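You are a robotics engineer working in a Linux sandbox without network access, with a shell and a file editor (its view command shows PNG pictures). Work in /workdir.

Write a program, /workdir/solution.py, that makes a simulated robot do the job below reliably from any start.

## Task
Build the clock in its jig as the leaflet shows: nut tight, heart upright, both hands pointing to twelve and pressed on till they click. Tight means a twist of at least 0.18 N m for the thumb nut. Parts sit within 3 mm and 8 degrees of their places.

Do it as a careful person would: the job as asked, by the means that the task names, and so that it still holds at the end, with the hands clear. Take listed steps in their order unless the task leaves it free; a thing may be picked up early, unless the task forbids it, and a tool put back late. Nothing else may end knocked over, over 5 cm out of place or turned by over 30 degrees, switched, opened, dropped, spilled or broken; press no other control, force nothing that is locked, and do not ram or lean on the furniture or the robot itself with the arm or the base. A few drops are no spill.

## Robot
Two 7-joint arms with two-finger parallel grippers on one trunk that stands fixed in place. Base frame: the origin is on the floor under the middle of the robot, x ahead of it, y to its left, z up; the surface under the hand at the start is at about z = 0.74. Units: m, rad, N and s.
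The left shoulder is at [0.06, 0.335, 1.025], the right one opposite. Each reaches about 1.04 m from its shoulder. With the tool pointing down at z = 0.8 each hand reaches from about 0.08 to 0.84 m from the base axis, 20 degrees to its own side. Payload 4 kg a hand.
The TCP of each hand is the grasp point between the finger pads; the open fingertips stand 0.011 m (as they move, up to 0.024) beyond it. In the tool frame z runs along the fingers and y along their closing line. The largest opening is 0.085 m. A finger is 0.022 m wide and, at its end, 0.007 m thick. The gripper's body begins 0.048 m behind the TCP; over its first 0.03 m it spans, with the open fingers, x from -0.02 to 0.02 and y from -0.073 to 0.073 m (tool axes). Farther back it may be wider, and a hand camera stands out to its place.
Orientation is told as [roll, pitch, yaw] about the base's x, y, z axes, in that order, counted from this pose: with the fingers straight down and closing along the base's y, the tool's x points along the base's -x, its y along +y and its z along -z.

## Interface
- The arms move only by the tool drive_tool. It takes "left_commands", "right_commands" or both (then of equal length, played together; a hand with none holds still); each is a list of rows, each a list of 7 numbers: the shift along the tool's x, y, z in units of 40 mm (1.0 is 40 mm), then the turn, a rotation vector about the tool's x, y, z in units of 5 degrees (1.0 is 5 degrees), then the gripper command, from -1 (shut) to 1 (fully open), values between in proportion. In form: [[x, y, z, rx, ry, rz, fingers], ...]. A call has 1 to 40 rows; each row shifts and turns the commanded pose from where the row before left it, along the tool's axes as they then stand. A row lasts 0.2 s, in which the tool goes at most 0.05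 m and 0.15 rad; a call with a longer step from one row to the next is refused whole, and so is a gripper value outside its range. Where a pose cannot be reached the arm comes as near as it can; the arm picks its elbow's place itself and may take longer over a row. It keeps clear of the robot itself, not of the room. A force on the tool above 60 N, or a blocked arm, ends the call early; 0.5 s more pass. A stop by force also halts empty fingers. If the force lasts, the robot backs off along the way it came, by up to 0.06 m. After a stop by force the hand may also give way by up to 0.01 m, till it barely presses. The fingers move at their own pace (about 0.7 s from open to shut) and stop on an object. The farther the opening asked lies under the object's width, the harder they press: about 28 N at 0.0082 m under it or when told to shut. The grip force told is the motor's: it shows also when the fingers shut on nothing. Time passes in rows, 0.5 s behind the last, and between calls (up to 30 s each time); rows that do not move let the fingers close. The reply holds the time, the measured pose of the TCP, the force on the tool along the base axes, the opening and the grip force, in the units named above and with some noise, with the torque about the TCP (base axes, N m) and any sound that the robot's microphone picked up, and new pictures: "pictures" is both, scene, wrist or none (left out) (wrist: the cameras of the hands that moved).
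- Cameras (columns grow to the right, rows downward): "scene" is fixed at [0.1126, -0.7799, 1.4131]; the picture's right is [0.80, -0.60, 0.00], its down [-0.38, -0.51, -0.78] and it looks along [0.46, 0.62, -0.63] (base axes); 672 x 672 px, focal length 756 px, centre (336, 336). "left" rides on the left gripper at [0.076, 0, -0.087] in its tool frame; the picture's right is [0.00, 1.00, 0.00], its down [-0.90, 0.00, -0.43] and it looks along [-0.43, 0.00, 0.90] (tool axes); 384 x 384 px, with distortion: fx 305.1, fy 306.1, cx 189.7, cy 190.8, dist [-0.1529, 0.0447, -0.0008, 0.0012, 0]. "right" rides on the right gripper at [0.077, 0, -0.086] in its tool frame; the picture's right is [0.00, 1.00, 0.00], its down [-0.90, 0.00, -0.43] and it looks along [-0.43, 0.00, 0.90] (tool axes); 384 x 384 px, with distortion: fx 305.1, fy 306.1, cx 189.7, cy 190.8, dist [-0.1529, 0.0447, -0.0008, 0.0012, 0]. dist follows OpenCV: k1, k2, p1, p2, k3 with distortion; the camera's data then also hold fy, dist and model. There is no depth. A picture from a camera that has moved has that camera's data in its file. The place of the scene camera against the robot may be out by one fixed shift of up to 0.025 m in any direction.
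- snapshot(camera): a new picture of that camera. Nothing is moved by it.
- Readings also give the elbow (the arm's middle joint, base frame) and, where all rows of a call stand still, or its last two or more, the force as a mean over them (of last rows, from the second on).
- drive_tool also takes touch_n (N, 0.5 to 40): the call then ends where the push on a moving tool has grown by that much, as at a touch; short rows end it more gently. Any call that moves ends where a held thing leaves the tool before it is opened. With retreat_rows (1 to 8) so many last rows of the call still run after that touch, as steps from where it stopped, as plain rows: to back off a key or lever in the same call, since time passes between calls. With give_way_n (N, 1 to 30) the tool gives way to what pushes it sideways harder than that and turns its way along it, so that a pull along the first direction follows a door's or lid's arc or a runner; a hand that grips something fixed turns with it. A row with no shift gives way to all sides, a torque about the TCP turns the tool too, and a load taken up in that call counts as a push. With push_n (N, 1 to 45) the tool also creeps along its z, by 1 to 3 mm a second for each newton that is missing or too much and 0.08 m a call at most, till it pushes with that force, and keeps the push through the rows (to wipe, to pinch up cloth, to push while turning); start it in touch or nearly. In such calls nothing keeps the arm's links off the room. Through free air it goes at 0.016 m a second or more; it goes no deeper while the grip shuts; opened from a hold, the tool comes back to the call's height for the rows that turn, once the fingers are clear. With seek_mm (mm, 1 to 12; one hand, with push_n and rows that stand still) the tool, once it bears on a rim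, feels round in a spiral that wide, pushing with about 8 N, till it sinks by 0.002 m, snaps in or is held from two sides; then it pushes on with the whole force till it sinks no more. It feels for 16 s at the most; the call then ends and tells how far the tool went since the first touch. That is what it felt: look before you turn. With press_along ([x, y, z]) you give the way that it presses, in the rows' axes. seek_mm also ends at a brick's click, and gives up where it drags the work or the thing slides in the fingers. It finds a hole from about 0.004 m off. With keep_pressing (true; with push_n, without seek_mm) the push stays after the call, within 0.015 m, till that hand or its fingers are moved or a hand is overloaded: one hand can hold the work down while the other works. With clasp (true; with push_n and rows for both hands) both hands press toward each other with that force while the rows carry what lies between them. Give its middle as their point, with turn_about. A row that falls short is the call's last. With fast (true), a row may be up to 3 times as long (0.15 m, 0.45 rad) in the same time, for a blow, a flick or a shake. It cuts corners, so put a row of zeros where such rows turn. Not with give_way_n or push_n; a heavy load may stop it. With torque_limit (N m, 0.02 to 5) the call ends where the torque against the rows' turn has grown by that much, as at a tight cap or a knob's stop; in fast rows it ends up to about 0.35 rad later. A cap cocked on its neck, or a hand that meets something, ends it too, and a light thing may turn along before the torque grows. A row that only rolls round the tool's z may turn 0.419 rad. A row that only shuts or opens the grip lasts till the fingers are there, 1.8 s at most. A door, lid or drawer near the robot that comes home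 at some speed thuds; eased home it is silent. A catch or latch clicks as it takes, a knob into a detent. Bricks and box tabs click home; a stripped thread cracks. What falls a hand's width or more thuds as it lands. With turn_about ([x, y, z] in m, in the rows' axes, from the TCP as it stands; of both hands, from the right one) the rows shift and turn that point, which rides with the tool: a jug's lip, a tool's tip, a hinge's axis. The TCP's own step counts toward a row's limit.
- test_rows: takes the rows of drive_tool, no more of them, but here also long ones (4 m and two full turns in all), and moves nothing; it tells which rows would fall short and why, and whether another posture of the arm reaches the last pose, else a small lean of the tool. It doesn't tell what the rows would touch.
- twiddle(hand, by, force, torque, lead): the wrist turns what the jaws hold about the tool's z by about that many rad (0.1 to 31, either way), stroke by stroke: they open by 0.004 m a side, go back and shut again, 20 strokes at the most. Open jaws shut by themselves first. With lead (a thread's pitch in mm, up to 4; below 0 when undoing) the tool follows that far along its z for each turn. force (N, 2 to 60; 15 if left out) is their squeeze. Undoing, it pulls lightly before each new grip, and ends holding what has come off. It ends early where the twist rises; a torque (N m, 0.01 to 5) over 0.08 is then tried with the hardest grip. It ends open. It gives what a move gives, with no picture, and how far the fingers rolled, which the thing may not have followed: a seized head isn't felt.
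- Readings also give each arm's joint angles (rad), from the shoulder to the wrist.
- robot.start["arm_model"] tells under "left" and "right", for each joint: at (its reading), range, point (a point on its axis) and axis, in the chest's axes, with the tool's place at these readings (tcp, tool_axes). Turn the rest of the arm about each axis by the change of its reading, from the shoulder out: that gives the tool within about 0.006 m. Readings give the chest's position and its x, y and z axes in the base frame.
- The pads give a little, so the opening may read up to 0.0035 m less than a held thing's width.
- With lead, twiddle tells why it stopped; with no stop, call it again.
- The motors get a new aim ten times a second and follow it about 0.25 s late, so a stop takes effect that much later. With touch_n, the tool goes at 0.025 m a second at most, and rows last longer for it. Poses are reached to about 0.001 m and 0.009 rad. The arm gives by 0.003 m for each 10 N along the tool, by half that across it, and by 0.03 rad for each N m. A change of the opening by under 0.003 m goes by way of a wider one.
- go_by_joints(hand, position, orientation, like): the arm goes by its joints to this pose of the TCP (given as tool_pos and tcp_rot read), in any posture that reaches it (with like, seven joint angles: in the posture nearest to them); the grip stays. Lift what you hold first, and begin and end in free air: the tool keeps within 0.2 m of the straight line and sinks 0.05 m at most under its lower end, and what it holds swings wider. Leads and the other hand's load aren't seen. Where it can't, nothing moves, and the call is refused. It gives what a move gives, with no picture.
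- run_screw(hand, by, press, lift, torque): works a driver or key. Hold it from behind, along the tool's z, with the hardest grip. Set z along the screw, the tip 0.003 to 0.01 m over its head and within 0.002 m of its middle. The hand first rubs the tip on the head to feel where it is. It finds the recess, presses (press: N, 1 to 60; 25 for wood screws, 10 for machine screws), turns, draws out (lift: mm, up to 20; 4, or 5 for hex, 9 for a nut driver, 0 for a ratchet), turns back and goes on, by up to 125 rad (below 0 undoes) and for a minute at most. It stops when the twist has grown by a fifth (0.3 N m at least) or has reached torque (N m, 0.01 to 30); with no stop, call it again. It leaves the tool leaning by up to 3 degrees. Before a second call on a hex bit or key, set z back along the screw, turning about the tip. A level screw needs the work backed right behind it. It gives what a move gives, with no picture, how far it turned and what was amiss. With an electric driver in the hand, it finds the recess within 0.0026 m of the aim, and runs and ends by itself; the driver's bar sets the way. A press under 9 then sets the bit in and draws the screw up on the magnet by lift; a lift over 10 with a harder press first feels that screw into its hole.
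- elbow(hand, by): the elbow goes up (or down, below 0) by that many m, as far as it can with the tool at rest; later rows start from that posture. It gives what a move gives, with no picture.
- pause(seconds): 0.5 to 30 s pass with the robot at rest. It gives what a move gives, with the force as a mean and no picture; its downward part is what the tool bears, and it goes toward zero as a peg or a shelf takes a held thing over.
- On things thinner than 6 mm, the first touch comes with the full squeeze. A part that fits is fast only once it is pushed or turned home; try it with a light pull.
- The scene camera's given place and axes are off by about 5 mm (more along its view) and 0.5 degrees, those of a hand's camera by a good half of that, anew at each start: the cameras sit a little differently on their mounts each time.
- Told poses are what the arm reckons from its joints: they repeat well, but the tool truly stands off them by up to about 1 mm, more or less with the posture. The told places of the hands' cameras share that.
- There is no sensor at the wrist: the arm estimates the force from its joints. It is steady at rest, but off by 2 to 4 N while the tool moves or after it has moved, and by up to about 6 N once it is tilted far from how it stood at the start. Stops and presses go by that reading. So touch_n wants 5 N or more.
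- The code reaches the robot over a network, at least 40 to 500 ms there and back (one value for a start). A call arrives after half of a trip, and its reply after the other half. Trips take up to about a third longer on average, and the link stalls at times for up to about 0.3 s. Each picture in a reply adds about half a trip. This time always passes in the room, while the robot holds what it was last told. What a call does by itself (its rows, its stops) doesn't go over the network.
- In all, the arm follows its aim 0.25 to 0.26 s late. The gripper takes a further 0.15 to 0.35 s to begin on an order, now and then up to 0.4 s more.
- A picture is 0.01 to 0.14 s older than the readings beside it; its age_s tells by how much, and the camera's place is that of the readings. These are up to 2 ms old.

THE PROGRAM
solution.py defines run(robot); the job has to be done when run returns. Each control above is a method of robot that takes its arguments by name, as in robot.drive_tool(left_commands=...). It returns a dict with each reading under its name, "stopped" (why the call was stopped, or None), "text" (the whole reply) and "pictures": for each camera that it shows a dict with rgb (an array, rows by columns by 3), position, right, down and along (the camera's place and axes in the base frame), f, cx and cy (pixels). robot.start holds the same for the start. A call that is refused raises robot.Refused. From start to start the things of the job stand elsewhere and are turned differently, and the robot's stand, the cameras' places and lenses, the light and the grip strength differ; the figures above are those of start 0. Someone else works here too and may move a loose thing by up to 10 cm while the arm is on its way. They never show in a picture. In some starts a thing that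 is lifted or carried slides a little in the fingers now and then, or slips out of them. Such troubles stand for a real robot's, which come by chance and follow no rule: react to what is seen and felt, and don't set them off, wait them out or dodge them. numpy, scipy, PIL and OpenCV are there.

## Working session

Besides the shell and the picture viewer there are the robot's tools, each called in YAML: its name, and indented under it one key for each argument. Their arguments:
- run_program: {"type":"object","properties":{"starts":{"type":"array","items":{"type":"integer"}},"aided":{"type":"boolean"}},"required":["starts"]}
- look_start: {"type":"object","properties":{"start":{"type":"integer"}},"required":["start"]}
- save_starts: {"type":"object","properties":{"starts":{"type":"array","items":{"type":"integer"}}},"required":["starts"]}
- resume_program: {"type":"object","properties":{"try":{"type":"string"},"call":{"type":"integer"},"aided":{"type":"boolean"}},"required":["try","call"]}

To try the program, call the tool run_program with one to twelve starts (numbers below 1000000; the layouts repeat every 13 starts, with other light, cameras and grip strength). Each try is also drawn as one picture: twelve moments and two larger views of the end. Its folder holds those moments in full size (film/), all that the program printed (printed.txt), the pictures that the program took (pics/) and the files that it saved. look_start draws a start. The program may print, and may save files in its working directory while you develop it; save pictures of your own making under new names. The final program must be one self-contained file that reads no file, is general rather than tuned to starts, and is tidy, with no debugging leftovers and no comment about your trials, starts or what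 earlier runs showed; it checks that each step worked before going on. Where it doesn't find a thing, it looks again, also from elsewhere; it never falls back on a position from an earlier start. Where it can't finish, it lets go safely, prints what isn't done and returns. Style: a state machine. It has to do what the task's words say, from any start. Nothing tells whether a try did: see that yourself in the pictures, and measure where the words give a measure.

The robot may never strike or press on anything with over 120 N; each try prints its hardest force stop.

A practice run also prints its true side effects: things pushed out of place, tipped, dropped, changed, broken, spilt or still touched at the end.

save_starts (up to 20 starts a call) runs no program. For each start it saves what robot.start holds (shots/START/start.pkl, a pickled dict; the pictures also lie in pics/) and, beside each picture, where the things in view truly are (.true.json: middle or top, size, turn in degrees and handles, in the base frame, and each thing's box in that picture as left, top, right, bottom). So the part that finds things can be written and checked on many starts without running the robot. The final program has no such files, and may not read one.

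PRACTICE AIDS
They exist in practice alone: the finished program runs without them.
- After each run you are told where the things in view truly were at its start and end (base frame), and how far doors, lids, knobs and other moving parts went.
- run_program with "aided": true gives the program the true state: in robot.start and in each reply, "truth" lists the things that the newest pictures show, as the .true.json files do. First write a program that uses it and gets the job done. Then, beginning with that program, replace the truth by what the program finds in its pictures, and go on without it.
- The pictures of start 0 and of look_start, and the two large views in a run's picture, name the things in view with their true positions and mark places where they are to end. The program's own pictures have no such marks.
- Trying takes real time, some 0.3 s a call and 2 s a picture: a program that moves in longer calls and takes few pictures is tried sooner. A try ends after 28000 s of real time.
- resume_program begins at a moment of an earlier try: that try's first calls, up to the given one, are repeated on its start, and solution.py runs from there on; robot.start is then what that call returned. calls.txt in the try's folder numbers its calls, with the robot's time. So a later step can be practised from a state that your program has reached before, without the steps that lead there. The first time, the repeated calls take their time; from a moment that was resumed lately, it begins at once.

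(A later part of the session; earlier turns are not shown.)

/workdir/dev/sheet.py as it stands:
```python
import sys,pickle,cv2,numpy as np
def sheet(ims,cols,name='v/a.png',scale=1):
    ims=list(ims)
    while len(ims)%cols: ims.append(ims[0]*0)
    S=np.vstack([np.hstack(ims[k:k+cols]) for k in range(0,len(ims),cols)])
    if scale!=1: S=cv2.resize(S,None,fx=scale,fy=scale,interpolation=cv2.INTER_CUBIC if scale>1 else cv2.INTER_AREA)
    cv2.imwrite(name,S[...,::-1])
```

```bash
cd /workdir && cat src/60_plan.py
```

```text
# ---------------------------------------------------------------- planning

PAD = 11 * MM               # half the width of a finger
ABOVE_FLOOR = 1.6 * MM      # the fingertips stay so far above what lies under them
TILTS = np.array([-35, -25, -12, 0, 12, 22, 32, 38, 45, 55, 65]) * DEG


@dataclass
class Move:
    """How a part is to be taken and where it is to be put."""

    cost: float
    arm: Arm
    grip: Grip
    grasp: np.ndarray       # the stance in which the fingers close
    hold: np.ndarray        # the part's pose in the tool frame
    width: float
    put_tilt: float
    final: bool             # whether it goes to its seat or onto the table
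    opening: float = WIDE
    put: np.ndarray = None  # the stance in which the fingers open again
    crowding: float = 0.0   # how much of the cost is due to things near the part


def closing_yaws(grip, pose):
    """Yaws of the tool whose closing line crosses a part as the grip wants it."""
    if grip.angle is not None:
        lines = [pose[:3, :3] @ heading(grip.angle * DEG)]
    elif abs(pose[2, 2]) > 0.997:
        lines = [heading(angle * DEG) for angle in range(0, 180, 15)]
    else:
        lines = [unit(np.cross(Z, pose[:3, 2]))]
    return [azimuth(line) + side * 90 * DEG for line in lines if abs(line[2]) < 0.3 for side in (1, -1)]


def upright_tilt(turn):
    """The tool's tilt at which a part, so turned in the tool frame, stands upright."""
    return math.atan2(turn[0, 2], -turn[2, 2])


def pad_places(part, grip, turn, tilt, put_tilt, final):
    """Ways to set the pads on a part that is so turned in the tool frame: (cost, its origin there, its width).

    The fingertips keep off what lies under them when it is taken, and when it is seated or stood up.
    """
    low, high = part.span(grip, turn)
    touch = np.c_[np.tile(grip.anchor, (24, 1)), np.linspace(*grip.band, 24)] * MM @ turn.T
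    middle = touch.mean(0)
    floors = []
    for angle, putting in [(tilt, False), (put_tilt, True)][:1 + (final or part.kind == "peg")]:
        up = [math.sin(angle), 0, -math.cos(angle)] @ turn
        sunk = final if putting else up[2] > 0.99
        under = grip.band[0] * MM if sunk else (part.shape.points @ up).min()
        floors.append((math.sin(angle), math.cos(angle), under + ABOVE_FLOOR))
    for offset in (0, -3, 3, -6, 6, -8, 8):
        x = middle[0] + offset * MM
        tip = min(middle[2] + 9 * MM, *((x * s - PAD * abs(s) - floor) / c for s, c, floor in floors))
        share = np.mean((np.abs(touch[:, 0] - x) < PAD - 2 * MM) & (touch[:, 2] < tip))
        if share * np.ptp(grip.band) > (5 if final else 4):
            origin = np.array([-x, -(low + high) / 2, finger_tip(high - low) - tip])
            yield 2.5 * max(0, 0.85 - share) + 0.04 * abs(offset) + 1.5 * (not grip.seats), origin, high - low


def placing(arm, hold, goal, yaw, tilt):
    """The stance of that yaw and tilt which brings the origin of a held part to a point."""
    tool = tool_pose([0, 0, 0, yaw, tilt])
    tool[:3, 3] = goal - tool[:3, :3] @ hold[:3, 3]
    return arm.stance_of(tool)


def seatings(arm, part, hold, seat):
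    """All stances that bring a held part to its seat."""
    tilt = upright_tilt(hold)
    yaw = azimuth(seat[:3, 0]) - azimuth((tool_pose([0, 0, 0, 0, tilt]) @ hold)[:3, 0])
    return [placing(arm, hold, seat[:3, 3], yaw + turn, tilt) for turn in np.arange(0, TURN - 0.01, part.period or 15 * DEG)]


def effort(arm, stance):
    """The cost of working in a stance; infinite if it, or the way up from it, is out of reach."""
    strain = max(arm.strain(stance), arm.strain(raised(stance, 0.06)))
    twist = stance[3] - azimuth(stance[:3] - arm.shoulder) - arm.sign * 180 * DEG
    return 1.5 * strain ** 2 + 0.06 * twist ** 2 + 0.6 * stance[4] ** 2 if strain < 0.97 else math.inf


class Planner:
    """Chooses the arm and the stances with which a part is taken and put."""

    def __init__(self, arms, bench):
        self.arms, self.bench = arms, bench
        self.failed = []    # stances in which taking something went wrong

    def crowding(self, stance, opening):
        """The cost of the hand's nearness to other things in a stance."""
        gap = self.bench.clearance(apply(tool_pose(raised(stance, 2.5 * MM)), hand_points(round(opening, 3))), 3.5 * MM)
        return 0.0 if gap > 0.008 else 12 * ((0.008 - gap) / 0.008) ** 4

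    def grasps(self, part, pose, final):
        """The ways to take a part, as moves that have no end yet."""
        for grip in part.grips:
            for yaw, tilt in itertools.product(closing_yaws(grip, pose) if grip.seats or not final else (), TILTS):
                axes = tool_pose([0, 0, 0, yaw, tilt])[:3, :3]
                turn = axes.T @ pose[:3, :3]
                for more, put_tilt in self.put_tilts(part, turn, final):
                    for cost, origin, width in pad_places(part, grip, turn, tilt, put_tilt, final):
                        for arm in self.arms:
                            grasp = arm.stance_of(frame(pose[:3, 3] - axes @ origin, axes))
                            again = sum(norm(grasp[:2] - old[:2]) < 0.02 and norm(wrap(grasp[3:] - old[3:])) < 0.3
                                        for old in self.failed)
                            yield Move(cost + more + effort(arm, grasp) + arm.shyness + 2 * again,
                                       arm, grip, grasp, frame(origin, turn), width, put_tilt, final)

    @staticmethod
    def put_tilts(part, turn, final):
        """Tilts with which a part, so turned in the tool frame, may be put, and the cost of what is then left to do."""
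        standing = upright_tilt(turn)
        if final:
            return [(0, standing)] if part.tilts[0] - 5 < standing / DEG < part.tilts[1] + 5 else []
        options = []
        for cost, wanted, basin in ((0, standing, part.basin), (4, standing + 90 * DEG, 12), (4, standing - 90 * DEG, 12)):
            tilt = np.clip(wrap(wanted), TILTS[0] - 3 * DEG, TILTS[-1])
            if abs(wrap(wanted - tilt)) < basin * DEG:
                options.append((cost + 2 * abs(wrap(wanted - tilt)), tilt))
        return options

    def table_puts(self, part, move, spots):
        """Stances that set a held part down at one of the spots, with their costs."""
        arm, hand = move.arm, hand_points(round(move.width + 6 * MM, 3))
        for yaw in np.arange(12) * 30 * DEG:
            tool = tool_pose([0, 0, 0, yaw, move.put_tilt])
            pose = tool @ move.hold
            fall = max(0.0, apply(pose, part.shape.points)[:, 2].min() - apply(tool, hand)[:, 2].min() + MM)
            for cost, spot in spots if fall < (MM if part.kind == "peg" else 15 * MM) else ():
                goal = rested(part.shape, pose[:3, :3], *spot, self.bench.top + fall)
                stance = placing(arm, move.hold, goal[:3, 3], yaw, move.put_tilt)
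                bearing = azimuth(goal[:3, 3] - self.arms[0].shoulder)
                if lean(goal) > 60 * DEG:
                    cost += 2 * wrap(azimuth(-goal[:3, 2]) - bearing) ** 2
                elif part.kind in ("movement", "hand"):
                    cost += 0.3 * wrap(azimuth(goal[:3, 0]) - bearing) ** 2
                yield cost + effort(arm, stance) + 50 * fall, stance

    def best_put(self, move, puts, limit):
        """The cheapest of the puts with the room for the hand counted in, if it costs less than the limit."""
        best = None
        for cost, put in sorted(puts, key=lambda option: option[0]):
            if cost >= limit:
                break
            cost += self.crowding(put, move.width + 6 * MM)
            if cost < limit:
                best, limit = (cost, put), cost - 0.05
        return best

    def cheapest(self, part, moves, puts, limit):
        best = None
        for move in sorted(moves, key=lambda move: move.cost):
            if move.cost >= limit:
                break
            move.crowding, move.opening = min((self.crowding(move.grasp, opening) + extra, opening) for opening, extra in
                                              ((min(move.width + 9 * MM, WIDE), 0.0), (move.width + 5 * MM, 0.3)))
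            move.cost += move.crowding
            if move.cost >= limit or any(gripper_shape(round(opening, 3)).gaps(apply(move.hold, part.shape.wire)).min() < gap
                                         for opening, gap in ((move.opening, MM), (move.width + 3 * MM, 0))):
                continue
            if option := self.best_put(move, puts(move), limit - move.cost):
                move.cost, move.put = move.cost + option[0], option[1]
                best, limit = move, move.cost - 0.1
        return best

    def to_seat(self, part, pose, seat, limit):
        """The best way to bring a part straight to its seat, if there is one."""
        def puts(move):
            return [(effort(move.arm, stance), stance) for stance in seatings(move.arm, part, move.hold, seat)]

        return self.cheapest(part, self.grasps(part, pose, True), puts, limit)

    def to_table(self, part, pose, limit):
        """The best way to set a part down in the open, nearer to upright or handier than it lies now."""
        spots = self.bench.open_spots(part.shape.radius, pose[:2, 3], self.arms[0].shoulder)
        return self.cheapest(part, self.grasps(part, pose, False), lambda move: self.table_puts(part, move, spots), limit)

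    def unload(self, part, move):
        """The best stance in which to set down a part that is in the hand, if there is one."""
        move.put_tilt = np.clip(upright_tilt(move.hold), TILTS[0], TILTS[-1])
        spots = self.bench.open_spots(part.shape.radius, move.arm.stance[:2], self.arms[0].shoulder)
        option = self.best_put(move, self.table_puts(part, move, spots), 50)
        return option and option[1]
```

```bash
cd /workdir && sed -n 1,270p src/80_build.py
```

```text
# ---------------------------------------------------------------- the job

SURVEY_PLACES = {"left": ((0.45, 0.45), (0.75, 0.45), (0.72, 0.15), (0.45, 0.15)),
                 "right": ((0.45, -0.5), (0.72, -0.5), (0.70, -0.15), (0.45, -0.15))}
SURVEY_SHIFTS = ((0, 0), (0.04, 0.12), (-0.04, -0.12))
CALIBRATION_VIEWS = ((0.24, 0, 25), (0.22, 85, 10), (0.22, -85, 10), (0.19, 0, -5))     # distance, twist, tilt
SLANTS = ((0, -5 * DEG), (75 * DEG, 50 * DEG), (-75 * DEG, 50 * DEG))                   # twist, tilt
NUT_TORQUE = 0.27
CLICK_PUSH = 20
NUT_DOWN = 19.3 * MM    # height of the tight nut above the underside of the dial


class State(Enum):
    SURVEY = auto()
    CALIBRATE = auto()
    FIND_JIG = auto()
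    CHOOSE = auto()
    LOCATE = auto()
    PLAN = auto()
    GRASP = auto()
    SET_DOWN = auto()
    ALIGN = auto()
    POINT = auto()
    SEAT = auto()
    CHECK = auto()
    TIGHTEN = auto()
    INSPECT = auto()
    RECOVER = auto()
    FINISH = auto()
    DONE = auto()


# How often a state may be entered for one part before the job is given up.
PATIENCE = {State.SURVEY: 4, State.LOCATE: 30, State.TIGHTEN: 4, State.INSPECT: 4, State.RECOVER: 14}


class Builder:
    """The state machine: each state is a method that does its step, checks it and gives the next state."""

    def __init__(self, robot):
        self.robot = robot
        self.bench = Bench(TABLE_HEIGHT)
        self.arms = self.right, self.left = [Arm(robot, side, self.bench) for side in ("right", "left")]
        self.planner = Planner(self.arms, self.bench)
        self.steps = leaflet_steps()
        self.movement, self.dial, self.nut = self.steps[:3]
        self.state, self.visits = State.SURVEY, Counter()
        self.arm = self.right       # the arm at work
        self.part = self.pose = self.move = None        # the part in question, where it lies and how it is to be moved
        self.hints = {}             # where to look first for a part
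        self.clicked = set()        # the hands that were heard to click
        self.overview, self.views = [], []
        self.misses = 0             # seatings that failed since the part was taken
        self.blocker = None         # a part that keeps the fingers from another
        self.suspects = []          # paints and places that were looked at for being in the way
        self.ready = self.tight = self.inspected = False

    def run(self):
        while self.state is not State.DONE:
            self.visits[self.state, self.part] += 1
            if self.visits[self.state, self.part] > PATIENCE.get(self.state, math.inf):
                self.state = State.FINISH
            try:
                self.state = getattr(self, self.state.name.lower())()
            except (Trouble, self.robot.Refused) as trouble:
                print(f"{self.state.name}{' ' + self.part.name if self.part else ''}: {trouble}")
                self.state = State.RECOVER

    # ---- helpers

    def use(self, arm):
        """Take an arm to work, with the other one out of the way."""
        if arm is not self.arm and norm(self.arm.stance - self.arm.home) > 0.01:
            self.arm.travel(self.arm.home, WIDE)
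        self.arm = arm
        return arm

    def on_table(self, spot):
        return np.r_[spot[:2], self.bench.top]

    def redraw(self):
        self.bench.wipe()
        for arm, view in self.overview:
            view.remount(arm.mount)
            self.bench.add(view, grace=0)

    def waiting(self):
        return [part for part in self.steps if part not in self.bench.built]

    def seat_of(self, part):
        """Where a part belongs."""
        bench = self.bench
        if part is self.movement:
            return bench.jig @ upright(0, 0, 10 * MM)
        if part is self.dial:
            spindle = bench.built[self.movement][:3, 3]
            return upright(*spindle[:2], bench.jig[2, 3] + 26.3 * MM, azimuth(spindle - apply(bench.jig, [-46 * MM, 0, 0])))
        place = hour_place(part.hour) * MM if part.hour else (0, 0)
        return bench.built[self.dial] @ upright(*place, part.seat * MM)

    def in_place(self, part, pose):
        seat = self.seat_of(part)
        off = pose[:3, 3] - seat[:3, 3]
        turned = lean(pose) if part is self.nut or part.kind == "hand" else part.difference(pose, seat)
        return norm(off[:2]) < 2.6 * MM and -9 * MM < off[2] < 2.6 * MM and turned < 5.5 * DEG

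    def under_dial(self, points):
        """Whether any of the points is where the dial will cover it or bar the way to it."""
        return np.linalg.norm(points[:, :2] - self.bench.jig[:2, 3], axis=1).min() < 0.106

    def sight_dial(self, views, others=()):
        """Put the dial where these views show it, so that their errors cancel."""
        bodies = [*self.bench.bodies(but=self.dial), *others]
        pose, agree = fit(DIAL, self.bench.built[self.dial], views, (1.5, 1.5, 0.5, 0, 0, 0.4), (6, 4, 2, 1.5), others=bodies)
        if agree > 0.5:
            self.bench.built[self.dial] = pose
        return agree > 0.5

    def measure(self, part, views):
        """The pose of a part if the views show it in its place."""
        pose, agree = fit(part.shape, self.seat_of(part), views, (1, 1, 2, 0, 0, 4 * bool(part.period)),
                          others=self.bench.bodies(but=part))
        return pose if agree > 0.55 and self.in_place(part, pose) else None

    def suspect(self, parts, place, reach):
        """Turn to the nearest of these parts that may reach to so near a place, unless it was looked at before."""
        near = [(norm(spot - place) - np.ptp(part.shape.points[:, 0]) / 2, part, spot)
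                for part in parts for spot in self.bench.spots(part) if norm(spot - place) > 0.008
                and all(paint != part.paint or norm(spot - old) > 0.012 for paint, old in self.suspects)]
        distance, part, spot = min(near, key=lambda found: found[0], default=(math.inf, None, None))
        if distance < reach:
            self.suspects.append((part.paint, spot))
            self.part, self.hints[part] = part, spot
        return distance < reach

    def look_at_clock(self, *directions):
        target = self.bench.jig[:3, 3] + 0.03 * Z
        return [self.use(self.right).look(target, 0.21, twist * DEG, tilt * DEG) for twist, tilt in directions]

    def look_again(self, reason, spot):
        print(f"the {self.part.name} {reason}")
        self.hints[self.part] = spot[:2]
        return State.LOCATE

    def carry(self, height):
        """Bring the part over where it is to be put, and see how it sits in the fingers there."""
        part, move, arm = self.part, self.move, self.arm
        view = arm.travel(arm.above(move.put, height), picture=True)
        hold, agree = find_hold(part, move.hold, view)
        if agree > 0.35:
            move.hold, arm.load = hold, apply(hold, part.shape.points[::3])
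        return view, agree > 0.35

    def release(self):
        """Open the fingers a little and go up; gives the view from there."""
        self.arm.load = EMPTY
        self.arm.grip(min(max(self.arm.opening + 2 * MM, self.move.width) + 6 * MM, WIDE))
        self.arm.rise(0.04, picture=True)
        return self.arm.view()

    # ---- states

    def survey(self):
        """Picture the whole table from above, each time from a little elsewhere."""
        shift = SURVEY_SHIFTS[(self.visits[State.SURVEY, self.part] - 1) % len(SURVEY_SHIFTS)]
        self.overview = [(arm, self.use(arm).look(self.on_table(np.add(place, shift)), 0.4))
                         for arm in (self.left, self.right) for place in SURVEY_PLACES[arm.side]]
        self.redraw()
        if self.ready:
            return State.LOCATE
        self.bench.jig = self.bench.find_plate(JIG, TURN / 2)[1]
        self.bench.leaflet = self.bench.jig @ LEAFLET_FROM_JIG
        return State.CALIBRATE

    def calibrate(self):
        """Find how the hands' cameras sit, each from several views of a large thing."""
        for arm, shapes in ((self.left, (BOARD, JIG)), (self.right, (DIAL, JIG))):
            for shape in shapes:
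                _, pose = self.bench.find_plate(shape, DEG if shape is DIAL else TURN / 2)
                views = [self.use(arm).look(pose[:3, 3], distance, twist * DEG, tilt * DEG)
                         for distance, twist, tilt in CALIBRATION_VIEWS]
                mount = np.zeros(6)
                if shape is DIAL:
                    _, agree = fit_dial(pose, views, mount)
                else:
                    _, agree = fit(shape, pose, views, (12, 12, 1, 0, 0, 5), (16, 12, 8, 5, 3, 2, 1.5), mount=mount)
                if agree > 0.65:
                    arm.mount = mount
                    break
            else:
                raise Trouble(f"the {arm.side} camera's views do not agree")
        self.redraw()
        return State.FIND_JIG

    def find_jig(self):
        """Measure the jig, and the leaflet behind it."""
        pose, views = self.bench.jig, self.look_at_clock((0, 25), (-60, 10))
        pose, agree = max((fit(JIG, pose @ upright(0, 0, 0, turn), views, (6, 6, 1, 0, 0, 4), (8, 5, 3, 2, 1.5))
                           for turn in (0, TURN / 2)), key=lambda result: result[1])
        if agree < 0.5:
            raise Trouble("the jig is not seen clearly")
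        self.bench.jig = pose
        self.bench.leaflet, _ = max((fit(LEAFLET, pose @ upright(0, aside * MM, 0) @ LEAFLET_FROM_JIG,
                                         [view for _, view in self.overview], (10, 10, 0, 0, 0, 2), (14, 10, 6, 3))
                                     for aside in (-30, -15, 0, 15, 30)), key=lambda result: result[1])
        self.redraw()
        self.bench.add(views[0])
        self.ready = True
        return State.CHOOSE

    def choose(self):
        """Take up the leaflet's next step, or first a part that the dial would cover."""
        waiting = self.waiting()
        if self.nut not in waiting and not self.tight:
            return State.TIGHTEN
        if not waiting:
            self.part = None
            return State.FINISH if self.inspected else State.INSPECT
        self.part = waiting[0]
        if self.part in (self.movement, self.dial):
            self.suspect(self.steps[2:], self.bench.jig[:2, 3], 0.106)
        return State.LOCATE

    def locate(self):
        """Look closely at the places where the part may be, until it is found."""
        part, tried = self.part, []
        due = part is self.waiting()[0]
        while len(tried) < (7 if due else 1):
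            if part in self.hints:
                spots = [self.hints.pop(part)]
            elif part is self.dial:
                spots = [self.bench.find_plate(DIAL, DEG)[1][:2, 3], self.bench.jig[:2, 3]]
            else:
                spots = self.bench.spots(part)
            spot = next((spot for spot in spots if all(norm(spot - old) > 0.012 for old in tried)), None)
            if spot is None:
                break
            tried.append(spot)
            self.pose = self.examine(spot)
            if self.pose is not None:
                return State.PLAN
        return State.SURVEY if due else State.CHOOSE

    def examine(self, spot):
        """The pose of the part if it lies near the spot, from a view from above and one aslant."""
        part, floors = self.part, self.bench.floors(spot)
        at_seat = part is self.waiting()[0] and norm(self.seat_of(part)[:2, 3] - spot) < 0.015
        if at_seat:
            floors += [self.seat_of(part)[2, 3] + height * MM for height in (0, min(part.entry, 10))]
        target = np.r_[spot, np.mean(floors) + 0.01]
        distance = 0.24 if part in (self.movement, self.dial) else 0.19
        arm = self.use(min(self.arms, key=lambda arm: arm.viewpoint(target, distance)[1] + 40 * arm.shyness))
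        self.views = [arm.look(target, distance, 0, CAMERA_TILT + (0, -16, 16)[self.visits[State.SURVEY, part] % 3] * DEG)]
        self.bench.add(self.views[0])
        if part is not self.dial and not at_seat:
            spot = min(self.bench.spots(part), key=lambda other: norm(other - spot), default=None)
            if spot is None or norm(spot - target[:2]) > 0.035:
                return None
        slant = min(SLANTS, key=lambda slant: arm.viewpoint(target, distance, *slant)[1] + 5 * abs(slant[0]))
        self.views.append(arm.look(target, distance, *slant))
        if at_seat and self.dial in self.bench.built:
            self.sight_dial(self.views)
        if at_seat and (pose := self.measure(part, self.views)) is not None:
            return pose
        if part is self.dial:
            pose, agree = search_dial(self.views, self.on_table(spot))
            return pose if agree > 0.6 else None
        pose, score, agree = search_pose(part, self.views, spot, floors)
        return pose if score > 0.45 and agree > 0.45 and has_paint(self.views, part, pose) else None
```

```bash
cd /workdir && sed -n 270,520p src/80_build.py; cat dev/wrap.py dev/off.py dev/cfg.py dev/ed.py build.sh
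```

```text
        return pose if score > 0.45 and agree > 0.45 and has_paint(self.views, part, pose) else None

    def plan(self):
        """Choose a move to the seat or, if there is no good one, to a handier place on the table."""
        part, pose = self.part, self.pose
        due = part is self.waiting()[0]
        if not due and part is not self.blocker and not self.under_dial(apply(pose, part.shape.points)):
            return State.CHOOSE
        if due and self.in_place(part, pose) and (part.kind != "hand" or part in self.clicked):
            self.bench.built[part] = pose
            return State.CHOOSE
        self.bench.add(self.views[0], without=[(part.shape, pose)])
        limit = 6 + 3 * self.visits[State.SET_DOWN, part]
        move = due and self.planner.to_seat(part, pose, self.seat_of(part), limit) or self.planner.to_table(part, pose, 25)
        self.bench.add(self.views[0])
        if move is None or move.crowding > 2:
            others = [other for other in self.waiting()[1:] if other is not part and other is not self.dial]
            if self.suspect(others, apply(pose, part.shape.middle)[:2], np.ptp(part.shape.points[:, 1]) / 2 + 0.02):
                self.blocker = self.part
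                return State.LOCATE
        if move is None:
            raise Trouble("there is no way to take it")
        self.move = move
        return State.GRASP

    def grasp(self):
        """Make sure from just above that the part is still there, take it and lift it."""
        part, move, arm = self.part, self.move, self.use(self.move.arm)
        self.planner.failed.append(move.grasp)
        view = arm.travel(arm.above(move.grasp, 0.04), move.opening, picture=True)
        pose, agree = fit(part.shape, self.pose, [view], (2, 2, 0.2, 0, 0, 2 * bool(part.period)), (6, 4, 2, 1.5),
                          others=self.bench.bodies())
        if agree < 0.4 or (part is not self.dial and likeness(view, part.shape, pose)[0] < 0.35):
            return self.look_again("is no longer where it was", apply(self.pose, part.shape.middle))
        if not arm.lower(arm.stance_of(pose @ inverse(move.hold)), step=3 * MM):
            raise Trouble("the fingers meet something on the way to it")
        move.hold[(0, 2), 3] = (inverse(arm.tool) @ pose)[(0, 2), 3]
        arm.grip(SHUT, picture=True)
        if not -5.5 * MM < arm.opening - move.width < 2 * MM:
            raise Trouble(f"the fingers closed to {arm.opening / MM:.0f} mm on it")
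        gripped, agree = find_gripped(part, arm.tool @ move.hold, arm.view(), self.bench.bodies())
        if agree > 0.5:
            move.hold = inverse(arm.tool) @ gripped
        self.planner.failed.pop()
        self.bench.erase(part.shape, pose)
        self.bench.tallest, self.misses, self.blocker = Bench.LOOSE, 0, None
        arm.load, arm.held, arm.clicked = apply(move.hold, part.shape.points[::3]), arm.opening, False
        if part.kind == "hand" and move.final and self.in_place(part, pose):
            return State.POINT      # it may be fast on its shaft, and is not pulled
        arm.rise(0.03)
        return State.ALIGN if move.final else State.SET_DOWN

    def set_down(self):
        """Put the part on the table, to be taken anew."""
        part, move, arm = self.part, self.move, self.arm
        self.carry(0.03)
        put = move.put.copy()
        if abs(upright_tilt(move.hold) - put[4]) < 15 * DEG and part.kind == "peg":
            put[4] = upright_tilt(move.hold)
        arm.lower(raised(put, self.bench.top - MM - arm.points(put)[:, 2].min()), 3 * MM, 2.5 * MM)
        self.hints[part] = apply(arm.tool @ move.hold, part.shape.middle)[:2]
        if part is self.movement:
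            self.bench.tallest = Bench.TALL
        self.release()
        return State.LOCATE

    def align(self):
        """Bring the part just over its seat, and aim anew by a picture of both."""
        part, move, arm = self.part, self.move, self.arm
        before = move.hold
        view, seen = self.carry((part.entry + 12) * MM)
        if not seen:
            raise Trouble("it is not seen clearly in the fingers")
        slid = inverse(before) @ move.hold
        if part.kind == "hand" and (abs(slid[2, 3]) > 2.5 * MM or lean(slid) > 5 * DEG) and self.visits[State.RECOVER, part] < 5:
            raise Trouble("it has slid too far in the fingers to be pressed on")
        held, shift = [(part.shape, arm.tool @ move.hold)], np.eye(4)
        if part is self.movement:
            jig, agree = fit(JIG, self.bench.jig, [view], (1.5, 1.5, 0.5, 0, 0, 0.4), (6, 4, 2, 1.5), others=held)
            shift = jig @ inverse(self.bench.jig) if agree > 0.4 else shift
        elif part is not self.dial:
            self.sight_dial([view], held)
        seat = shift @ self.seat_of(part)
        move.put = min(seatings(arm, part, move.hold, seat), key=lambda stance: abs(stance[3] - move.put[3]))
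        if arm.strain(move.put) > 1.05 or self.planner.crowding(move.put, move.width) > 15:
            raise Trouble("it cannot be seated as it lies in the fingers now")
        over = arm.above(move.put, (part.entry + 8) * MM)
        arm.drive(arm.line(np.r_[over[:2], max(over[2], arm.stance[2]), over[3:]]))
        return State.POINT if part.kind == "hand" else State.SEAT

    def point(self):
        """Thread a hand onto its shaft, short of the click, and turn it till it is seen to point to twelve."""
        part, move, arm, seat = self.part, self.move, self.arm, self.seat_of(self.part)
        for _ in range(3):
            short = raised(move.put, 3.5 * MM)
            if arm.clicked or arm.tool[2, 3] < short[2] + 2 * MM or arm.lower(short):
                break
            arm.circle(np.r_[short[:2], arm.tool[2, 3] - 1.5 * MM, short[3:]])
            move.put[:2] = arm.tool[:2, 3]
        for _ in range(0 if arm.clicked else 3):
            arm.drive([], still=1, picture=True)
            hold, agree = find_hold(part, move.hold, arm.view())
            off = wrap(azimuth(seat[:3, 0]) - azimuth((arm.tool @ hold)[:3, 0]))
            if agree < 0.35 or abs(off) < 2 * DEG:
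                break
            turn = upright(*seat[:3, 3], off) @ frame(-seat[:3, 3])
            move.hold, move.put = hold, arm.stance_of(turn @ tool_pose(move.put))
            arm.drive(arm.line(np.r_[move.put[:2], arm.stance[2], move.put[3:]]))
        return State.SEAT

    def seat(self):
        """Lower the part into its seat, feel for the way in if it stands on a rim, and press it home."""
        part, arm = self.part, self.arm
        arm.lower(raised(self.move.put, -3 * MM), near=6 * MM)
        home = self.push_home(2.5 * MM)
        if not home:
            arm.press(10, seek_mm=4)
            found = "it sank" in (arm.reply["stopped"] or "")
            home = self.push_home(5 * MM if found and part.kind == "peg" else 2.5 * MM)
        if home and part.kind == "hand" and not arm.clicked:
            arm.drive([], still=1, picture=True)
            home = self.measure(part, [arm.view()]) is not None
            for force in (CLICK_PUSH, part.force) if home else ():
                arm.press(force)
        if home:
            return State.CHECK
        self.misses += 1
        arm.rise(0.02)
        if self.misses >= 3:
            raise Trouble("it does not go into its seat")
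        return State.ALIGN

    def push_home(self, within):
        """Press the part down for as long as it sinks; tells whether it is so near the depth of its seat then."""
        arm = self.arm
        for _ in range(6):
            before = arm.tool[2, 3]
            arm.press(self.part.force)
            if arm.tool[2, 3] - self.move.put[2] < within or arm.clicked and self.part.kind == "hand":
                return True
            if before - arm.tool[2, 3] < 2 * MM:
                break
        return False

    def check(self):
        """Let go, and see that the part sits where it belongs."""
        part = self.part
        if self.arm.clicked:
            self.clicked.add(part)
        views = [self.release()]
        if part in (self.movement, self.dial):
            views = self.look_at_clock((0, 25), (-60, 5))
        else:
            self.sight_dial(views)
        pose = self.measure(part, views)
        if pose is None or part.kind == "hand" and part not in self.clicked:
            return self.look_again("is not seen to be in its place", self.seat_of(part)[:3, 3])
        self.bench.built[part] = pose
        return State.CHOOSE

    def tighten(self):
        """Run the nut down its thread with the fingers, till it takes the full twist and turns no more."""
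        arm, dial = self.use(self.right), self.bench.built[self.dial]
        stance = arm.stance_of(tool_pose([*apply(dial, [0, 0, NUT_DOWN + finger_tip(0.025) + 2.7 * MM]), math.pi, 0]))
        arm.travel(arm.above(stance, 0.03), 0.036)
        if not arm.lower(stance, step=3 * MM):
            raise Trouble("the fingers meet something on the way to it")
        if self.visits[State.TIGHTEN, self.part] > 1:
            arm.twiddle(-4, NUT_TORQUE * 2)
        tight = any(arm.twiddle(31, NUT_TORQUE) for _ in range(10))
        arm.grip(0.04)
        arm.rise(0.04)
        views = self.look_at_clock((0, 25), (-60, -5))
        self.sight_dial(views)
        down = self.bench.built[self.dial] @ upright(0, 0, NUT_DOWN)
        pose, agree = fit(NUT, down @ upright(0, 0, 3 * MM), views, (1, 1, 3, 0, 0, 10))
        if not tight or agree < 0.4 or pose[2, 3] - down[2, 3] > 2.5 * MM:
            raise Trouble("it is not down and tight")
        self.bench.built[self.nut], self.tight = down, True
        return State.CHOOSE

    def inspect(self):
        """Look the whole clock over, and take up again any peg or hand that is not in its place."""
        views = self.look_at_clock((0, 25), (-70, 0), (70, 0))
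        self.sight_dial(views)
        astray = [part for part in self.steps[3:] if self.measure(part, views) is None]
        for part in astray:
            print(f"the {part.name} is not seen to be in its place")
            del self.bench.built[part]
        self.bench.add(views[0])
        self.inspected = not astray
        return State.CHOOSE

    def recover(self):
        """Get the hand clear; then set down what it holds, or look around where things went wrong."""
        arm = self.arm
        arm.resync()
        if len(arm.load):
            arm.rise(0.01)
            self.move.put = self.planner.unload(self.part, self.move)
            if self.move.put is not None:
                return State.SET_DOWN
            self.put_down_here()
        if self.part in (self.movement, self.dial):
            self.bench.tallest = Bench.TALL
        self.suspects.clear()
        arm.grip(min(max(arm.opening + 6 * MM, 0.02), WIDE))
        arm.rise(0.02)
        if not self.ready:
            return State.SURVEY
        if self.part in self.waiting():
            here = arm.stance[:2].copy()
            self.bench.add(arm.look(self.on_table(here), 0.3), grace=1)
            near = [spot for spot in self.bench.spots(self.part) if norm(spot - here) < 0.12 and self.part is not self.dial]
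            self.hints[self.part] = min(near, key=lambda spot: norm(spot - here), default=here)
        return State.CHOOSE

    def put_down_here(self):
        """Lower what is held onto whatever is under it, and let go."""
        arm = self.arm
        arm.lower(raised(arm.stance, self.bench.top - arm.points(arm.stance)[:, 2].min()), step=3 * MM)
        self.release()

    def finish(self):
        """Let go, take the hands away and tell what is left undone."""
        try:
            if len(self.arm.load):
                self.put_down_here()
            for arm in (self.arm, *self.arms):
                if norm(arm.stance - arm.home) > 0.01:
                    arm.travel(arm.home, WIDE)
        except (Trouble, self.robot.Refused) as trouble:
            print(f"the hands are not clear: {trouble}")
        undone = [f"fit the {part.name}" for part in self.waiting()] + ["tighten the nut"] * (not self.tight)
        undone += [f"point the {part.name} to twelve" for part, pose in self.bench.built.items()
                   if part.kind == "hand" and part.difference(pose, self.seat_of(part)) > 8 * DEG]
        print("Not done: " + ", ".join(undone) if undone else "The clock is built.")
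        return State.DONE


def run(robot):
    Builder(robot).run()

# ================= development wrapper (not part of the final program)
import pickle, zlib, io, os, time, glob, traceback
RESUME = None
_print=print; _out=[]
def print(*a): _out.append(' '.join(map(str,a)))
#CONFIG
class Rec:
    def __init__(s, robot, base=0):
        s.r=robot; s.start=robot.start; s.Refused=robot.Refused; s.n=base; s.log=[]; s.tag=''; s.verbose=False
    def __getattr__(s, name):
        f=getattr(s.r,name)
        def call(**k):
            s.n+=1
            o=f(**k)
            if o.get('pictures'):
                s.log.append(dict({kk:v for kk,v in o.items() if kk not in('text',)},tag=s.tag,n=s.n))
            special=name!='drive_tool' or 'push_n' in k or o.get('stopped') or 'torque_limit' in k
            if special:
                h=k.get('hand') or ('left' if 'left_commands' in k else 'right')
                extra=[l.split('; the commanded')[0] for l in o['text'].split('\n') if not l.startswith(('left_','right_','chest','time_s','left joints','right joints','truth','left_','right_'))]
                print(f"   #{s.n} t{o['time_s']} {name}",{a:b for a,b in k.items() if 'commands' not in a and a not in('pictures','press_along')},np.round(np.array(o[h+'_tool_pos'])*1e3,1),'F',o[h+'_wrist_force'],'op',o[h+'_opening'],' | '.join(extra).replace('the force on the tool changed by as much as was asked','TOUCH').replace(' hand)',')')[:400])
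            s.last=o
            return o
        return call
def _named():
    d={k:v for k,v in globals().items() if isinstance(v,(Shape,State)) or (isinstance(v,type) and v.__module__==Shape.__module__)}
    d.update({'S'+s.name:s for s in State})
    return d
def _dump(b,name):
    ids={id(v):k for k,v in _named().items()}
    class P(pickle.Pickler):
        def persistent_id(s,o):
            if isinstance(o,Rec): return 'robot'
            if isinstance(o,Part): return 'part:'+o.name
            return ids.get(id(o))
    f=io.BytesIO(); d=b.bench.distances; b.bench.distances=None
    keep=[(v,{k:v.__dict__.pop(k) for k in('tones',) if k in v.__dict__}) for v in [v for _,v in b.overview]+b.views]
    for _,v in b.overview: v.masks={}
    P(f).dump(b); b.bench.distances=d
    for v,k in keep: v.__dict__.update(k)
    open(name,'wb').write(zlib.compress(f.getvalue(),1))
def _load(name,robot):
    named=_named(); parts={p.name:p for p in leaflet_steps()}
    class U(pickle.Unpickler):
        def persistent_load(s,k):
            return robot if k=='robot' else parts[k[5:]] if k.startswith('part:') else named[k]
    return U(io.BytesIO(zlib.decompress(open(name,'rb').read()))).load()
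def _sname(sh):
    return next((k for k,v in globals().items() if v is sh),sh.paints[0])
def _ps(p): return f"({p[0,3]*1e3:.1f},{p[1,3]*1e3:.1f},{p[2,3]*1e3:.1f} yaw{azimuth(p[:3,0])/DEG:.1f} lean{lean(p)/DEG:.1f})"
def _st(s): return f"[{s[0]*1e3:.1f},{s[1]*1e3:.1f},{s[2]*1e3:.1f},{s[3]/DEG:.0f},{s[4]/DEG:.0f}]"
_t0=time.time(); _tiles=[]; _quiet=[0]; _rec=[None]
def _tile(v,shape,pose,text,others=()):
    loc,n,px,w=find_edges(v,shape,pose,2,others); al=v.project(apply(pose,shape.points))
    lo,hi=np.maximum(al.min(0),0),np.minimum(al.max(0),384); c=(lo+hi)/2; half=max((hi-lo).max()/2*1.15,30); zoom=100/half
    M=np.array([[zoom,0,-(c[0]-half)*zoom],[0,zoom,-(c[1]-half)*zoom]],float)
    im=cv2.warpAffine(v.rgb,M,(200,200),flags=cv2.INTER_CUBIC).clip(0,255).astype(np.uint8)
    if len(loc):
        for u in v.project(apply(pose,loc)): cv2.circle(im,tuple(int(q) for q in ((u-c+half)*zoom).round()),0,(0,255,255),-1)
    cv2.putText(im,text,(2,12),0,0.4,(255,255,255),2); cv2.putText(im,text,(2,12),0,0.4,(0,0,0),1)
    _tiles.append(im)
_fit=fit
def fit(shape,pose,views,slack,*a,**k):
    p,ag=_fit(shape,pose,views,slack,*a,**k)
    if not _quiet[0] and _rec[0]:
        d=(p[:3,3]-pose[:3,3])*1e3; w=spin_vector(p[:3,:3]@pose[:3,:3].T)/DEG
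        if k.get('axes') is not None: d=k['axes'].T@d; w=k['axes'].T@w
        print(f"   #{_rec[0].n} fit {_sname(shape)} {_ps(p)} ag {ag:.2f} d{np.round(d,1)} w{np.round(w,1)}"+(f" mount{np.round(k['mount']*1e3,1)}" if k.get('mount') is not None else ''))
        if shape is not PLAIN_DIAL: _tile(views[-1],shape,p,f"{_rec[0].n} {_sname(shape)} {ag:.2f}",k.get('others',()))
    return p,ag
_search=search_pose
def search_pose(part,views,spot,floors,*a,**k):
    _quiet[0]+=1; t=time.process_time()
    try: p,sc,ag=_search(part,views,spot,floors,*a,**k)
    finally: _quiet[0]-=1
    if _rec[0]:
        print(f"   #{_rec[0].n} search {part.name} {_ps(p)} iou {sc:.2f} ag {ag:.2f} paint {has_paint(views,part,p)} {time.process_time()-t:.1f}s")
        for v in views: _tile(v,part.shape,p,f"{_rec[0].n} {part.name[:8]} {sc:.2f} {ag:.2f}")
    return p,sc,ag
_sdial=search_dial
def search_dial(views,spot):
    _quiet[0]+=1; t=time.process_time()
    try: p,ag=_sdial(views,spot)
    finally: _quiet[0]-=1
    if _rec[0] and p is not None:
        print(f"   #{_rec[0].n} search dial {_ps(p)} ag {ag:.2f} {time.process_time()-t:.1f}s"); _tile(views[-1],DIAL,p,f"{_rec[0].n} dial {ag:.2f}")
    return p,ag
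_hold=find_hold
def _truth(reply,part):
    T=reply.get('truth') or []; T=T['things'] if isinstance(T,dict) else T
    return T
def find_hold(part,hold,view,*a,**k):
    _quiet[0]+=1; t=time.process_time()
    try: h,ag=_hold(part,hold,view,*a,**k)
    finally: _quiet[0]-=1
    r=_rec[0]
    if r:
        p=view.tool@h; pts=part.shape.points; c=apply(p,(pts.min(0)+pts.max(0))/2)
        tr=[t for t in _truth(r.last,part) if norm(t['centre']-c)<0.02]
        tr=f"truth-fit {np.round((tr[0]['centre']-c)@view.tool[:3,:3]*1e3,1)} tilt {tr[0]['tilt']} yaw {wrap((tr[0]['yaw']+90)*DEG-azimuth(p[:3,0]),part.period or 1e-3)/DEG:.0f}" if tr else ''
        print(f"   #{r.n} hold d{np.round((apply(h,part.shape.middle)-apply(hold,part.shape.middle))*1e3,1)} w{np.round(spin_vector(h[:3,:3]@hold[:3,:3].T)/DEG,1)} lean {lean(p)/DEG:.0f} ag {ag:.2f} {time.process_time()-t:.1f}s {tr}")
        _tile(view,part.shape,p,f"{r.n} hold {ag:.2f}"); r.log[-1]['hold']=(part.name,hold.copy(),np.array(view.pose))
    return h,ag
_lower=Arm.lower
def _lw(self,goal,*a,**k):
    r=_lower(self,goal,*a,**k)
    if not r and not self.reply['stopped']: print('   lower short',_st(goal),np.round(self.tool[:3,3]*1e3,1),self.reply[self.side+'_wrist_force'],self.reply[self.side+'_joint angles'])
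    return r
Arm.lower=_lw
def _wrapstate(name):
    f=getattr(Builder,name)
    def g(b):
        r=b.robot; r.tag=name+' '+(b.part.name if b.part else '')
        open('debug.txt','w').write('\n'.join(_out)+'\n')
        if name in SAVE: _dump(b,f'state_{r.n:04d}.z')
        t=time.process_time()
        if name not in('choose',): print(f"#{r.n} t{r.last['time_s'] if 'last' in r.__dict__ else 0} {r.tag} ({time.time()-_t0:.0f})")
        if STOP and STOP(b,name): return State.DONE
        out=f(b)
        if name=='plan' and out is State.GRASP:
            m=b.move; print(f"   cost {m.cost:.2f} {m.arm.side} grasp{_st(m.grasp)} put{_st(m.put)} w{m.width*1e3:.1f} op{m.opening*1e3:.1f} final {m.final} {time.process_time()-t:.1f}s")
        if name in('grasp','seat','tighten') and b.move:
            a=b.move.arm; print(f"   opening {a.opening*1e3:.1f} tool-put {np.round((a.tool[:3,3]-b.move.put[:3])*1e3,1) if name!='grasp' else ''}")
        return out
    setattr(Builder,name,g)
def run(robot):
    for s in State:
        if s is not State.DONE: _wrapstate(s.name.lower())
    r=_rec[0]=Rec(robot,RESUME[1] if RESUME else 0)
    b=_load(f'/workdir/runs/{RESUME[0]}/state_{RESUME[1]:04d}.z',r) if RESUME else Builder(r)
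    for a in b.arms: vars(a).setdefault('cramped',False)
    try:
        if HOOK: HOOK(b)
        b.run()
    except Exception: _print(traceback.format_exc()[-900:]); print(traceback.format_exc())
    finally:
        if KEEP: open('log.z','wb').write(zlib.compress(pickle.dumps(r.log),1))
        for k in range(0,len(_tiles),40):
            ims=_tiles[k:k+40]
            while len(ims)%8: ims.append(ims[0]*0)
            cv2.imwrite(f'tiles{k//40}.png',np.vstack([np.hstack(ims[i:i+8]) for i in range(0,len(ims),8)])[...,::-1])
        open('debug.txt','w').write('\n'.join(_out)+'\n')
        _print('\n'.join([l[:150] for l in _out if not l.startswith(('#',' '))][-8:]))
        _print('calls',r.n,'cpu',round(time.process_time()),'built',len(b.bench.built))
import sys,glob,os
sys.path.insert(0,'dev')
_src=''.join(open(f).read() for f in sorted(glob.glob('src/*.py')))
exec(compile(_src,'src','exec'))
_w=open('dev/wrap.py').read().replace('#CONFIG',open('dev/cfg.py').read()).replace("def print(*a): _out.append(' '.join(map(str,a)))","")
exec(compile(_w,'wrap','exec'))
exec(open('dev/lib.py').read().split('\n',2)[2])
np.set_printoptions(suppress=True,linewidth=170)
def state(run,n): return _load(f'runs/{run}/state_{n:04d}.z',None)
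def showmap(b,name='v/a.png',marks=()):
    im=PAL[b.bench.labels].copy()
    for m in marks: cv2.circle(im,tuple(map(int,b.bench.cell(m)))[::-1],6,(255,0,255),2)
    cv2.imwrite(name,im[::-1,::-1,::-1][100:,100:-100])
SAVE=('choose','seat')
STOP=None
HOOK=None
KEEP=True
def sub(f,a,b,n=1):
    f='/workdir/'+f if not f.startswith('/') else f
    s=open(f).read(); assert s.count(a)>=1,(f,a); open(f,'w').write(s.replace(a,b) if n==0 else s.replace(a,b,n))
def between(f,a,b,new):
    f='/workdir/'+f if not f.startswith('/') else f
    s=open(f).read(); i=s.index(a); j=s.index(b,i) if b else len(s); open(f,'w').write(s[:i]+new+s[j:])
G,K,V,F,B,A,PL,BU=['src/'+n+'.py' for n in '10_geometry 20_kit 30_vision 35_fit 40_bench 50_arm 60_plan 80_build'.split()]
W='dev/wrap.py'
#!/bin/bash
# usage: build.sh final | build.sh [extra config file]
cd /workdir
if [ "$1" = final ]; then cat src/*.py > solution.py; else
python3 - "$@" <<'P'
import sys,glob
s=''.join(open(f).read() for f in sorted(glob.glob('src/*.py')))
cfg=open('dev/cfg.py').read()+''.join(open(a).read() if a.endswith('.py') else a+'\n' for a in sys.argv[1:])
open('solution.py','w').write(s+open('dev/wrap.py').read().replace('#CONFIG',cfg))
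P
fi
python3 -c "import ast;ast.parse(open('/workdir/solution.py').read())" && wc -l solution.py
```

```bash
cd /workdir && cat dev/collect2.py; cat dev/feas.py; cat dev/lib.py | head -40; ls runs | tail -14; ls runs/017_start44; grep -n -v "^   #.*fit \|^   #.*drive_tool" runs/017_start44/debug.txt | sed -n 30,110p | cut -c1-170
```

```text
exec(open('dev/off.py').read())
parts={p.name:p for p in leaflet_steps()}
D=[]
def grab(v,part,pose):
    ins=cv2.erode(np.uint8(v.silhouette(part.shape,pose,[part.paint])&v.free),np.ones((5,5)))>0
    rgb=cv2.GaussianBlur(v.rgb,(0,0),0.7)
    return dict(px=rgb[ins],tones=v.tones[ins])
for r in sorted(glob.glob('runs/01[356]_*')):
    run=r[5:]
    if not os.path.exists(r+'/log.z'): continue
    L={l['n']:l for l in loadlog(run)}
    b=_load(sorted(glob.glob(r+'/state_*.z'))[-1],None); MT={a.side:a.mount for a in b.arms}
    txt=open(r+'/debug.txt').read()
    M=list(re.finditer(r'#(\d+) search (.*?) \(([-\d.]+),([-\d.]+),([-\d.]+) yaw([-\d.]+) lean([-\d.]+)\) iou ([\d.]+) ag ([\d.]+) paint (\w+)',txt))
    for m in M:
        n=int(m[1]); part=parts[m[2]]
        if float(m[7])>1 or float(m[8])<0.5 : continue
        pose=upright(*[float(m[k])*MM for k in (3,4,5)],float(m[6])*DEG)
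        ks=[k for k in (n-2,n-1,n) if k in L][-2:]
        if len(ks)==2: D.append(dict(run=run,n=n,name=part.name,paint=part.paint,ok=m[10]=='True',xy=pose[:2,3],views=[grab(mkview(L[k],MT[list(L[k]['pictures'])[0]]),part,pose) for k in ks]))
    print(run,len(D),flush=True)
pickle.dump(D,open('dev/paints2.pkl','wb'))
exec(open('/workdir/dev/off.py').read())
b=state('015_start10',300); b.bench.labels[:]=0; b.bench.distances=None
print('leaflet',b.bench.leaflet[:3,3])
def cost(part,pose):
    best=math.inf
    for m in sorted(b.planner.grasps(part,pose,False),key=lambda m:m.cost):
        if m.cost>=min(best,25): break
        c=m.cost+b.planner.crowding(m.grasp,m.width+0.005)
        if c<best and all(gripper_shape(round(o,3)).gaps(apply(m.hold,part.shape.wire)).min()>=g for o,g in ((m.width+5*MM,MM),(m.width+3*MM,0))): best=c
    return best
ys=(0.075,0.09,0.11,0.14,0.2,0.3,0.5)
for part,yaws in ((b.steps[3],(0,22,45,67)),(b.steps[7],(0,)),(b.steps[-2],range(0,360,45))):
    print(part.name,ys)
    for x in (0.82,0.86,0.9,0.94):
        print(x,' | '.join(''.join('#' if c>23 else str(min(9,int(c))) for c in [cost(part,upright(x,y,0.74,a*DEG)) for a in yaws]) for y in ys))
import sys,glob,pickle; sys.path.insert(0,'dev')
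for f in sorted(glob.glob('src/[0-8]*.py')): exec(compile(open(f).read(),f,'exec'))
from sheet import sheet
DOWN_=np.diag([-1.,1,-1])
def mkview(l,mount=None,h=None):
    h=h or [k for k in l['pictures'] if k!='scene'][0]
    tool=frame(l[h+'_tool_pos'],Rotation.from_euler('xyz',l[h+'_tcp_rot']).as_matrix()@DOWN_)
    v=View(l['pictures'][h],tool,l[h+'_opening'],np.zeros(6) if mount is None else mount); v.hand=h; v.tag=l.get('tag'); return v
PAL=np.array([(235,215,215),(255,255,255),(0,0,0),(210,180,130),(110,60,20),(255,0,0),(255,130,0),(150,130,0),(255,255,0),(0,180,0),(0,220,220),(0,60,255),(140,0,220),(255,60,200),(0,255,150),(90,90,120)],np.uint8)
def labelled(v): return PAL[v.labels]
import zlib
def loadlog(run): return pickle.loads(zlib.decompress(open(f'runs/{run}/log.z','rb').read()))
def pics(run,ns,cols=4,scale=1):
    L={l['n']:l for l in loadlog(run)}
    ims=[]
    for n in ns:
        im=[p['rgb'] for k,p in L[n]['pictures'].items() if k!='scene'][0].copy(); cv2.putText(im,f"{n} {L[n]['tag']}",(3,14),0,0.5,(0,0,0),2); cv2.putText(im,f"{n} {L[n]['tag']}",(3,14),0,0.5,(255,255,255),1); ims.append(im)
    sheet(ims,cols,scale=scale)
016_start8
016_start9
017_start33
017_start34
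017_start35
017_start36
017_start37
017_start38
017_start39
017_start40
017_start41
017_start42
017_start43
017_start44
calls.txt
debug.txt
film
film.png
log.z
pics
printed.txt
solution.py
state_0023.z
state_0025.z
state_0037.z
state_0045.z
state_0051.z
state_0059.z
state_0066.z
state_0074.z
state_0078.z
state_0088.z
state_0099.z
state_0109.z
state_0113.z
state_0121.z
state_0125.z
tiles0.png
tiles1.png
48:   #53 search dial (594.4,-462.9,739.6 yaw171.7 lean0.0) ag 0.98 0.1s
49:#53 t170.3 plan dial (202)
50:   cost 0.30 right grasp[594.4,-462.9,773.8,-240,0] put[613.8,-130.4,800.1,-51,0] w41.9 op50.9 final True 0.2s
51:#53 t170.3 grasp dial (202)
54:   opening 40.4 tool-put 
55:#57 t180.9 align dial (215)
56:   #58 hold d[ 1.6 -0.4  0.1] w[ 0.   0.1 -0.1] lean 0 ag 0.99 1.1s 
57:#59 t190.5 seat dial (228)
59:   opening 40.4 tool-put [-0.6  0.3 -0.7]
60:#62 t203.2 check dial (246)
62:#66 t214.5 locate thumb nut (259)
63:   #68 search thumb nut (743.7,-31.7,740.0 yaw-5.5 lean0.0) iou 0.83 ag 0.97 paint True 0.3s
64:#68 t220.0 plan thumb nut (266)
65:   cost 0.63 right grasp[746.6,-30.0,767.3,-150,12] put[616.7,-129.9,817.8,-174,12] w25.9 op34.9 final True 0.1s
66:#68 t220.0 grasp thumb nut (266)
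69:   opening 24.8 tool-put 
70:#72 t229.2 align thumb nut (277)
71:   #73 hold d[-0.5 -0.2  0.3] w[ 0.  -0.2 -0. ] lean 1 ag 0.95 0.2s 
73:#74 t233.7 seat thumb nut (284)
75:   opening 24.8 tool-put [-0.4 -0.   0.7]
76:#76 t242.2 check thumb nut (296)
79:#78 t245.8 tighten thumb nut (301)
80:   #81 t315.2 twiddle {'hand': 'right', 'by': 31, 'force': 15, 'torque': 0.27} [ 614.1 -130.3  809.5] F [-1.4, -0.5, -1.4] op 0.0376 fingers rolled: 15.533 | strokes: 
81:   #82 t374.8 twiddle {'hand': 'right', 'by': 31, 'force': 15, 'torque': 0.27} [ 614.2 -130.2  809.2] F [-0.9, 1.0, -2.1] op 0.038 fingers rolled: 12.566 | strokes: 5
82:   #83 t440.1 twiddle {'hand': 'right', 'by': 31, 'force': 15, 'torque': 0.27} [ 612.5 -130.1  808.6] F [-0.5, -0.7, -0.1] op 0.0376 fingers rolled: 10.332 | strokes: 
83:   #84 t451.7 twiddle {'hand': 'right', 'by': 31, 'force': 15, 'torque': 0.27} [ 612.7 -130.1  808.7] F [0.2, -1.4, -0.8] op 0.0352 fingers rolled: 0.035 | strokes: 2 
86:   opening 85.3 tool-put [ 7.6 -7.7 58. ]
87:#88 t459.8 locate square peg at 3 (651)
88:   #90 search square peg at 3 (703.4,328.1,740.0 yaw44.2 lean0.0) iou 0.86 ag 0.89 paint True 0.5s
89:#90 t466.1 plan square peg at 3 (659)
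90:   cost 1.34 left grasp[701.9,326.5,776.6,224,22] put[614.2,-208.1,803.5,91,22] w17.7 op26.7 final True 0.1s
91:#90 t466.1 grasp square peg at 3 (660)
94:   opening 18.0 tool-put 
95:#95 t482.4 align square peg at 3 (675)
97:ALIGN square peg at 3: it slipped out of the fingers
98:#96 t486.2 recover square peg at 3 (680)
99:#99 t490.7 locate square peg at 3 (686)
100:   #103 search square peg at 3 (520.7,20.1,740.0 yaw58.8 lean0.0) iou 0.90 ag 0.92 paint True 0.5s
101:#103 t504.4 plan square peg at 3 (700)
102:   cost 0.01 right grasp[520.7,20.1,774.3,-121,0] put[614.2,-210.3,801.1,-179,0] w17.7 op26.7 final True 0.1s
103:#103 t504.4 grasp square peg at 3 (700)
106:   opening 18.0 tool-put 
107:#107 t513.7 align square peg at 3 (710)
108:   #108 hold d[-0.5  0.3 -0. ] w[0.  1.6 0. ] lean 2 ag 0.99 0.3s 
110:#109 t519.1 seat square peg at 3 (720)
113:   opening 18.0 tool-put [-1.2 -0.3 -0.5]
114:#111 t530.0 check square peg at 3 (734)
117:#113 t533.8 locate square peg at 6 (739)
118:   #115 search square peg at 6 (755.1,-98.7,740.0 yaw24.3 lean0.0) iou 0.91 ag 0.99 paint True 0.5s
119:#115 t538.5 plan square peg at 6 (745)
120:   cost 0.42 right grasp[751.0,-100.5,776.0,-156,12] put[528.2,-130.7,802.8,-180,12] w17.7 op26.7 final True 0.1s
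121:#115 t538.5 grasp square peg at 6 (745)
124:   opening 18.0 tool-put 
125:#119 t547.6 align square peg at 6 (756)
126:   #120 hold d[-0.4 -0.9  0.1] w[-0.   2.1  0. ] lean 2 ag 0.97 0.3s 
128:#121 t552.8 seat square peg at 6 (764)
130:   opening 18.0 tool-put [-0.3  0.2 -0.7]
131:#123 t562.5 check square peg at 6 (777)
134:#125 t566.4 locate square peg at 9 (782)
135:#126 t571.9 survey square peg at 9 (788)
136:#136 t603.8 locate square peg at 9 (823)
137:#137 t607.6 survey square peg at 9 (827)
138:#148 t637.9 locate square peg at 9 (860)
139:   #152 search square peg at 9 (719.6,113.2,761.7 yaw-99.9 lean180.0) iou 0.88 ag 0.78 paint False 0.5s
140:#152 t653.5 survey square peg at 9 (878)
141:#163 t688.6 locate square peg at 9 (916)
142:#164 t693.0 survey square peg at 9 (921)
143:#174 t723.7 locate square peg at 9 (956)
144:   #176 search square peg at 9 (718.3,113.4,761.7 yaw-100.6 lean180.0) iou 0.86 ag 0.68 paint False 0.5s
145:#177 t735.9 finish square peg at 9 (970)
146:Not done: fit the square peg at 9, fit the heart peg at 12, fit the teal peg at 5, fit the green peg at 4, fit the yellow peg at 2, fit the orange peg at 1, fit the b
```

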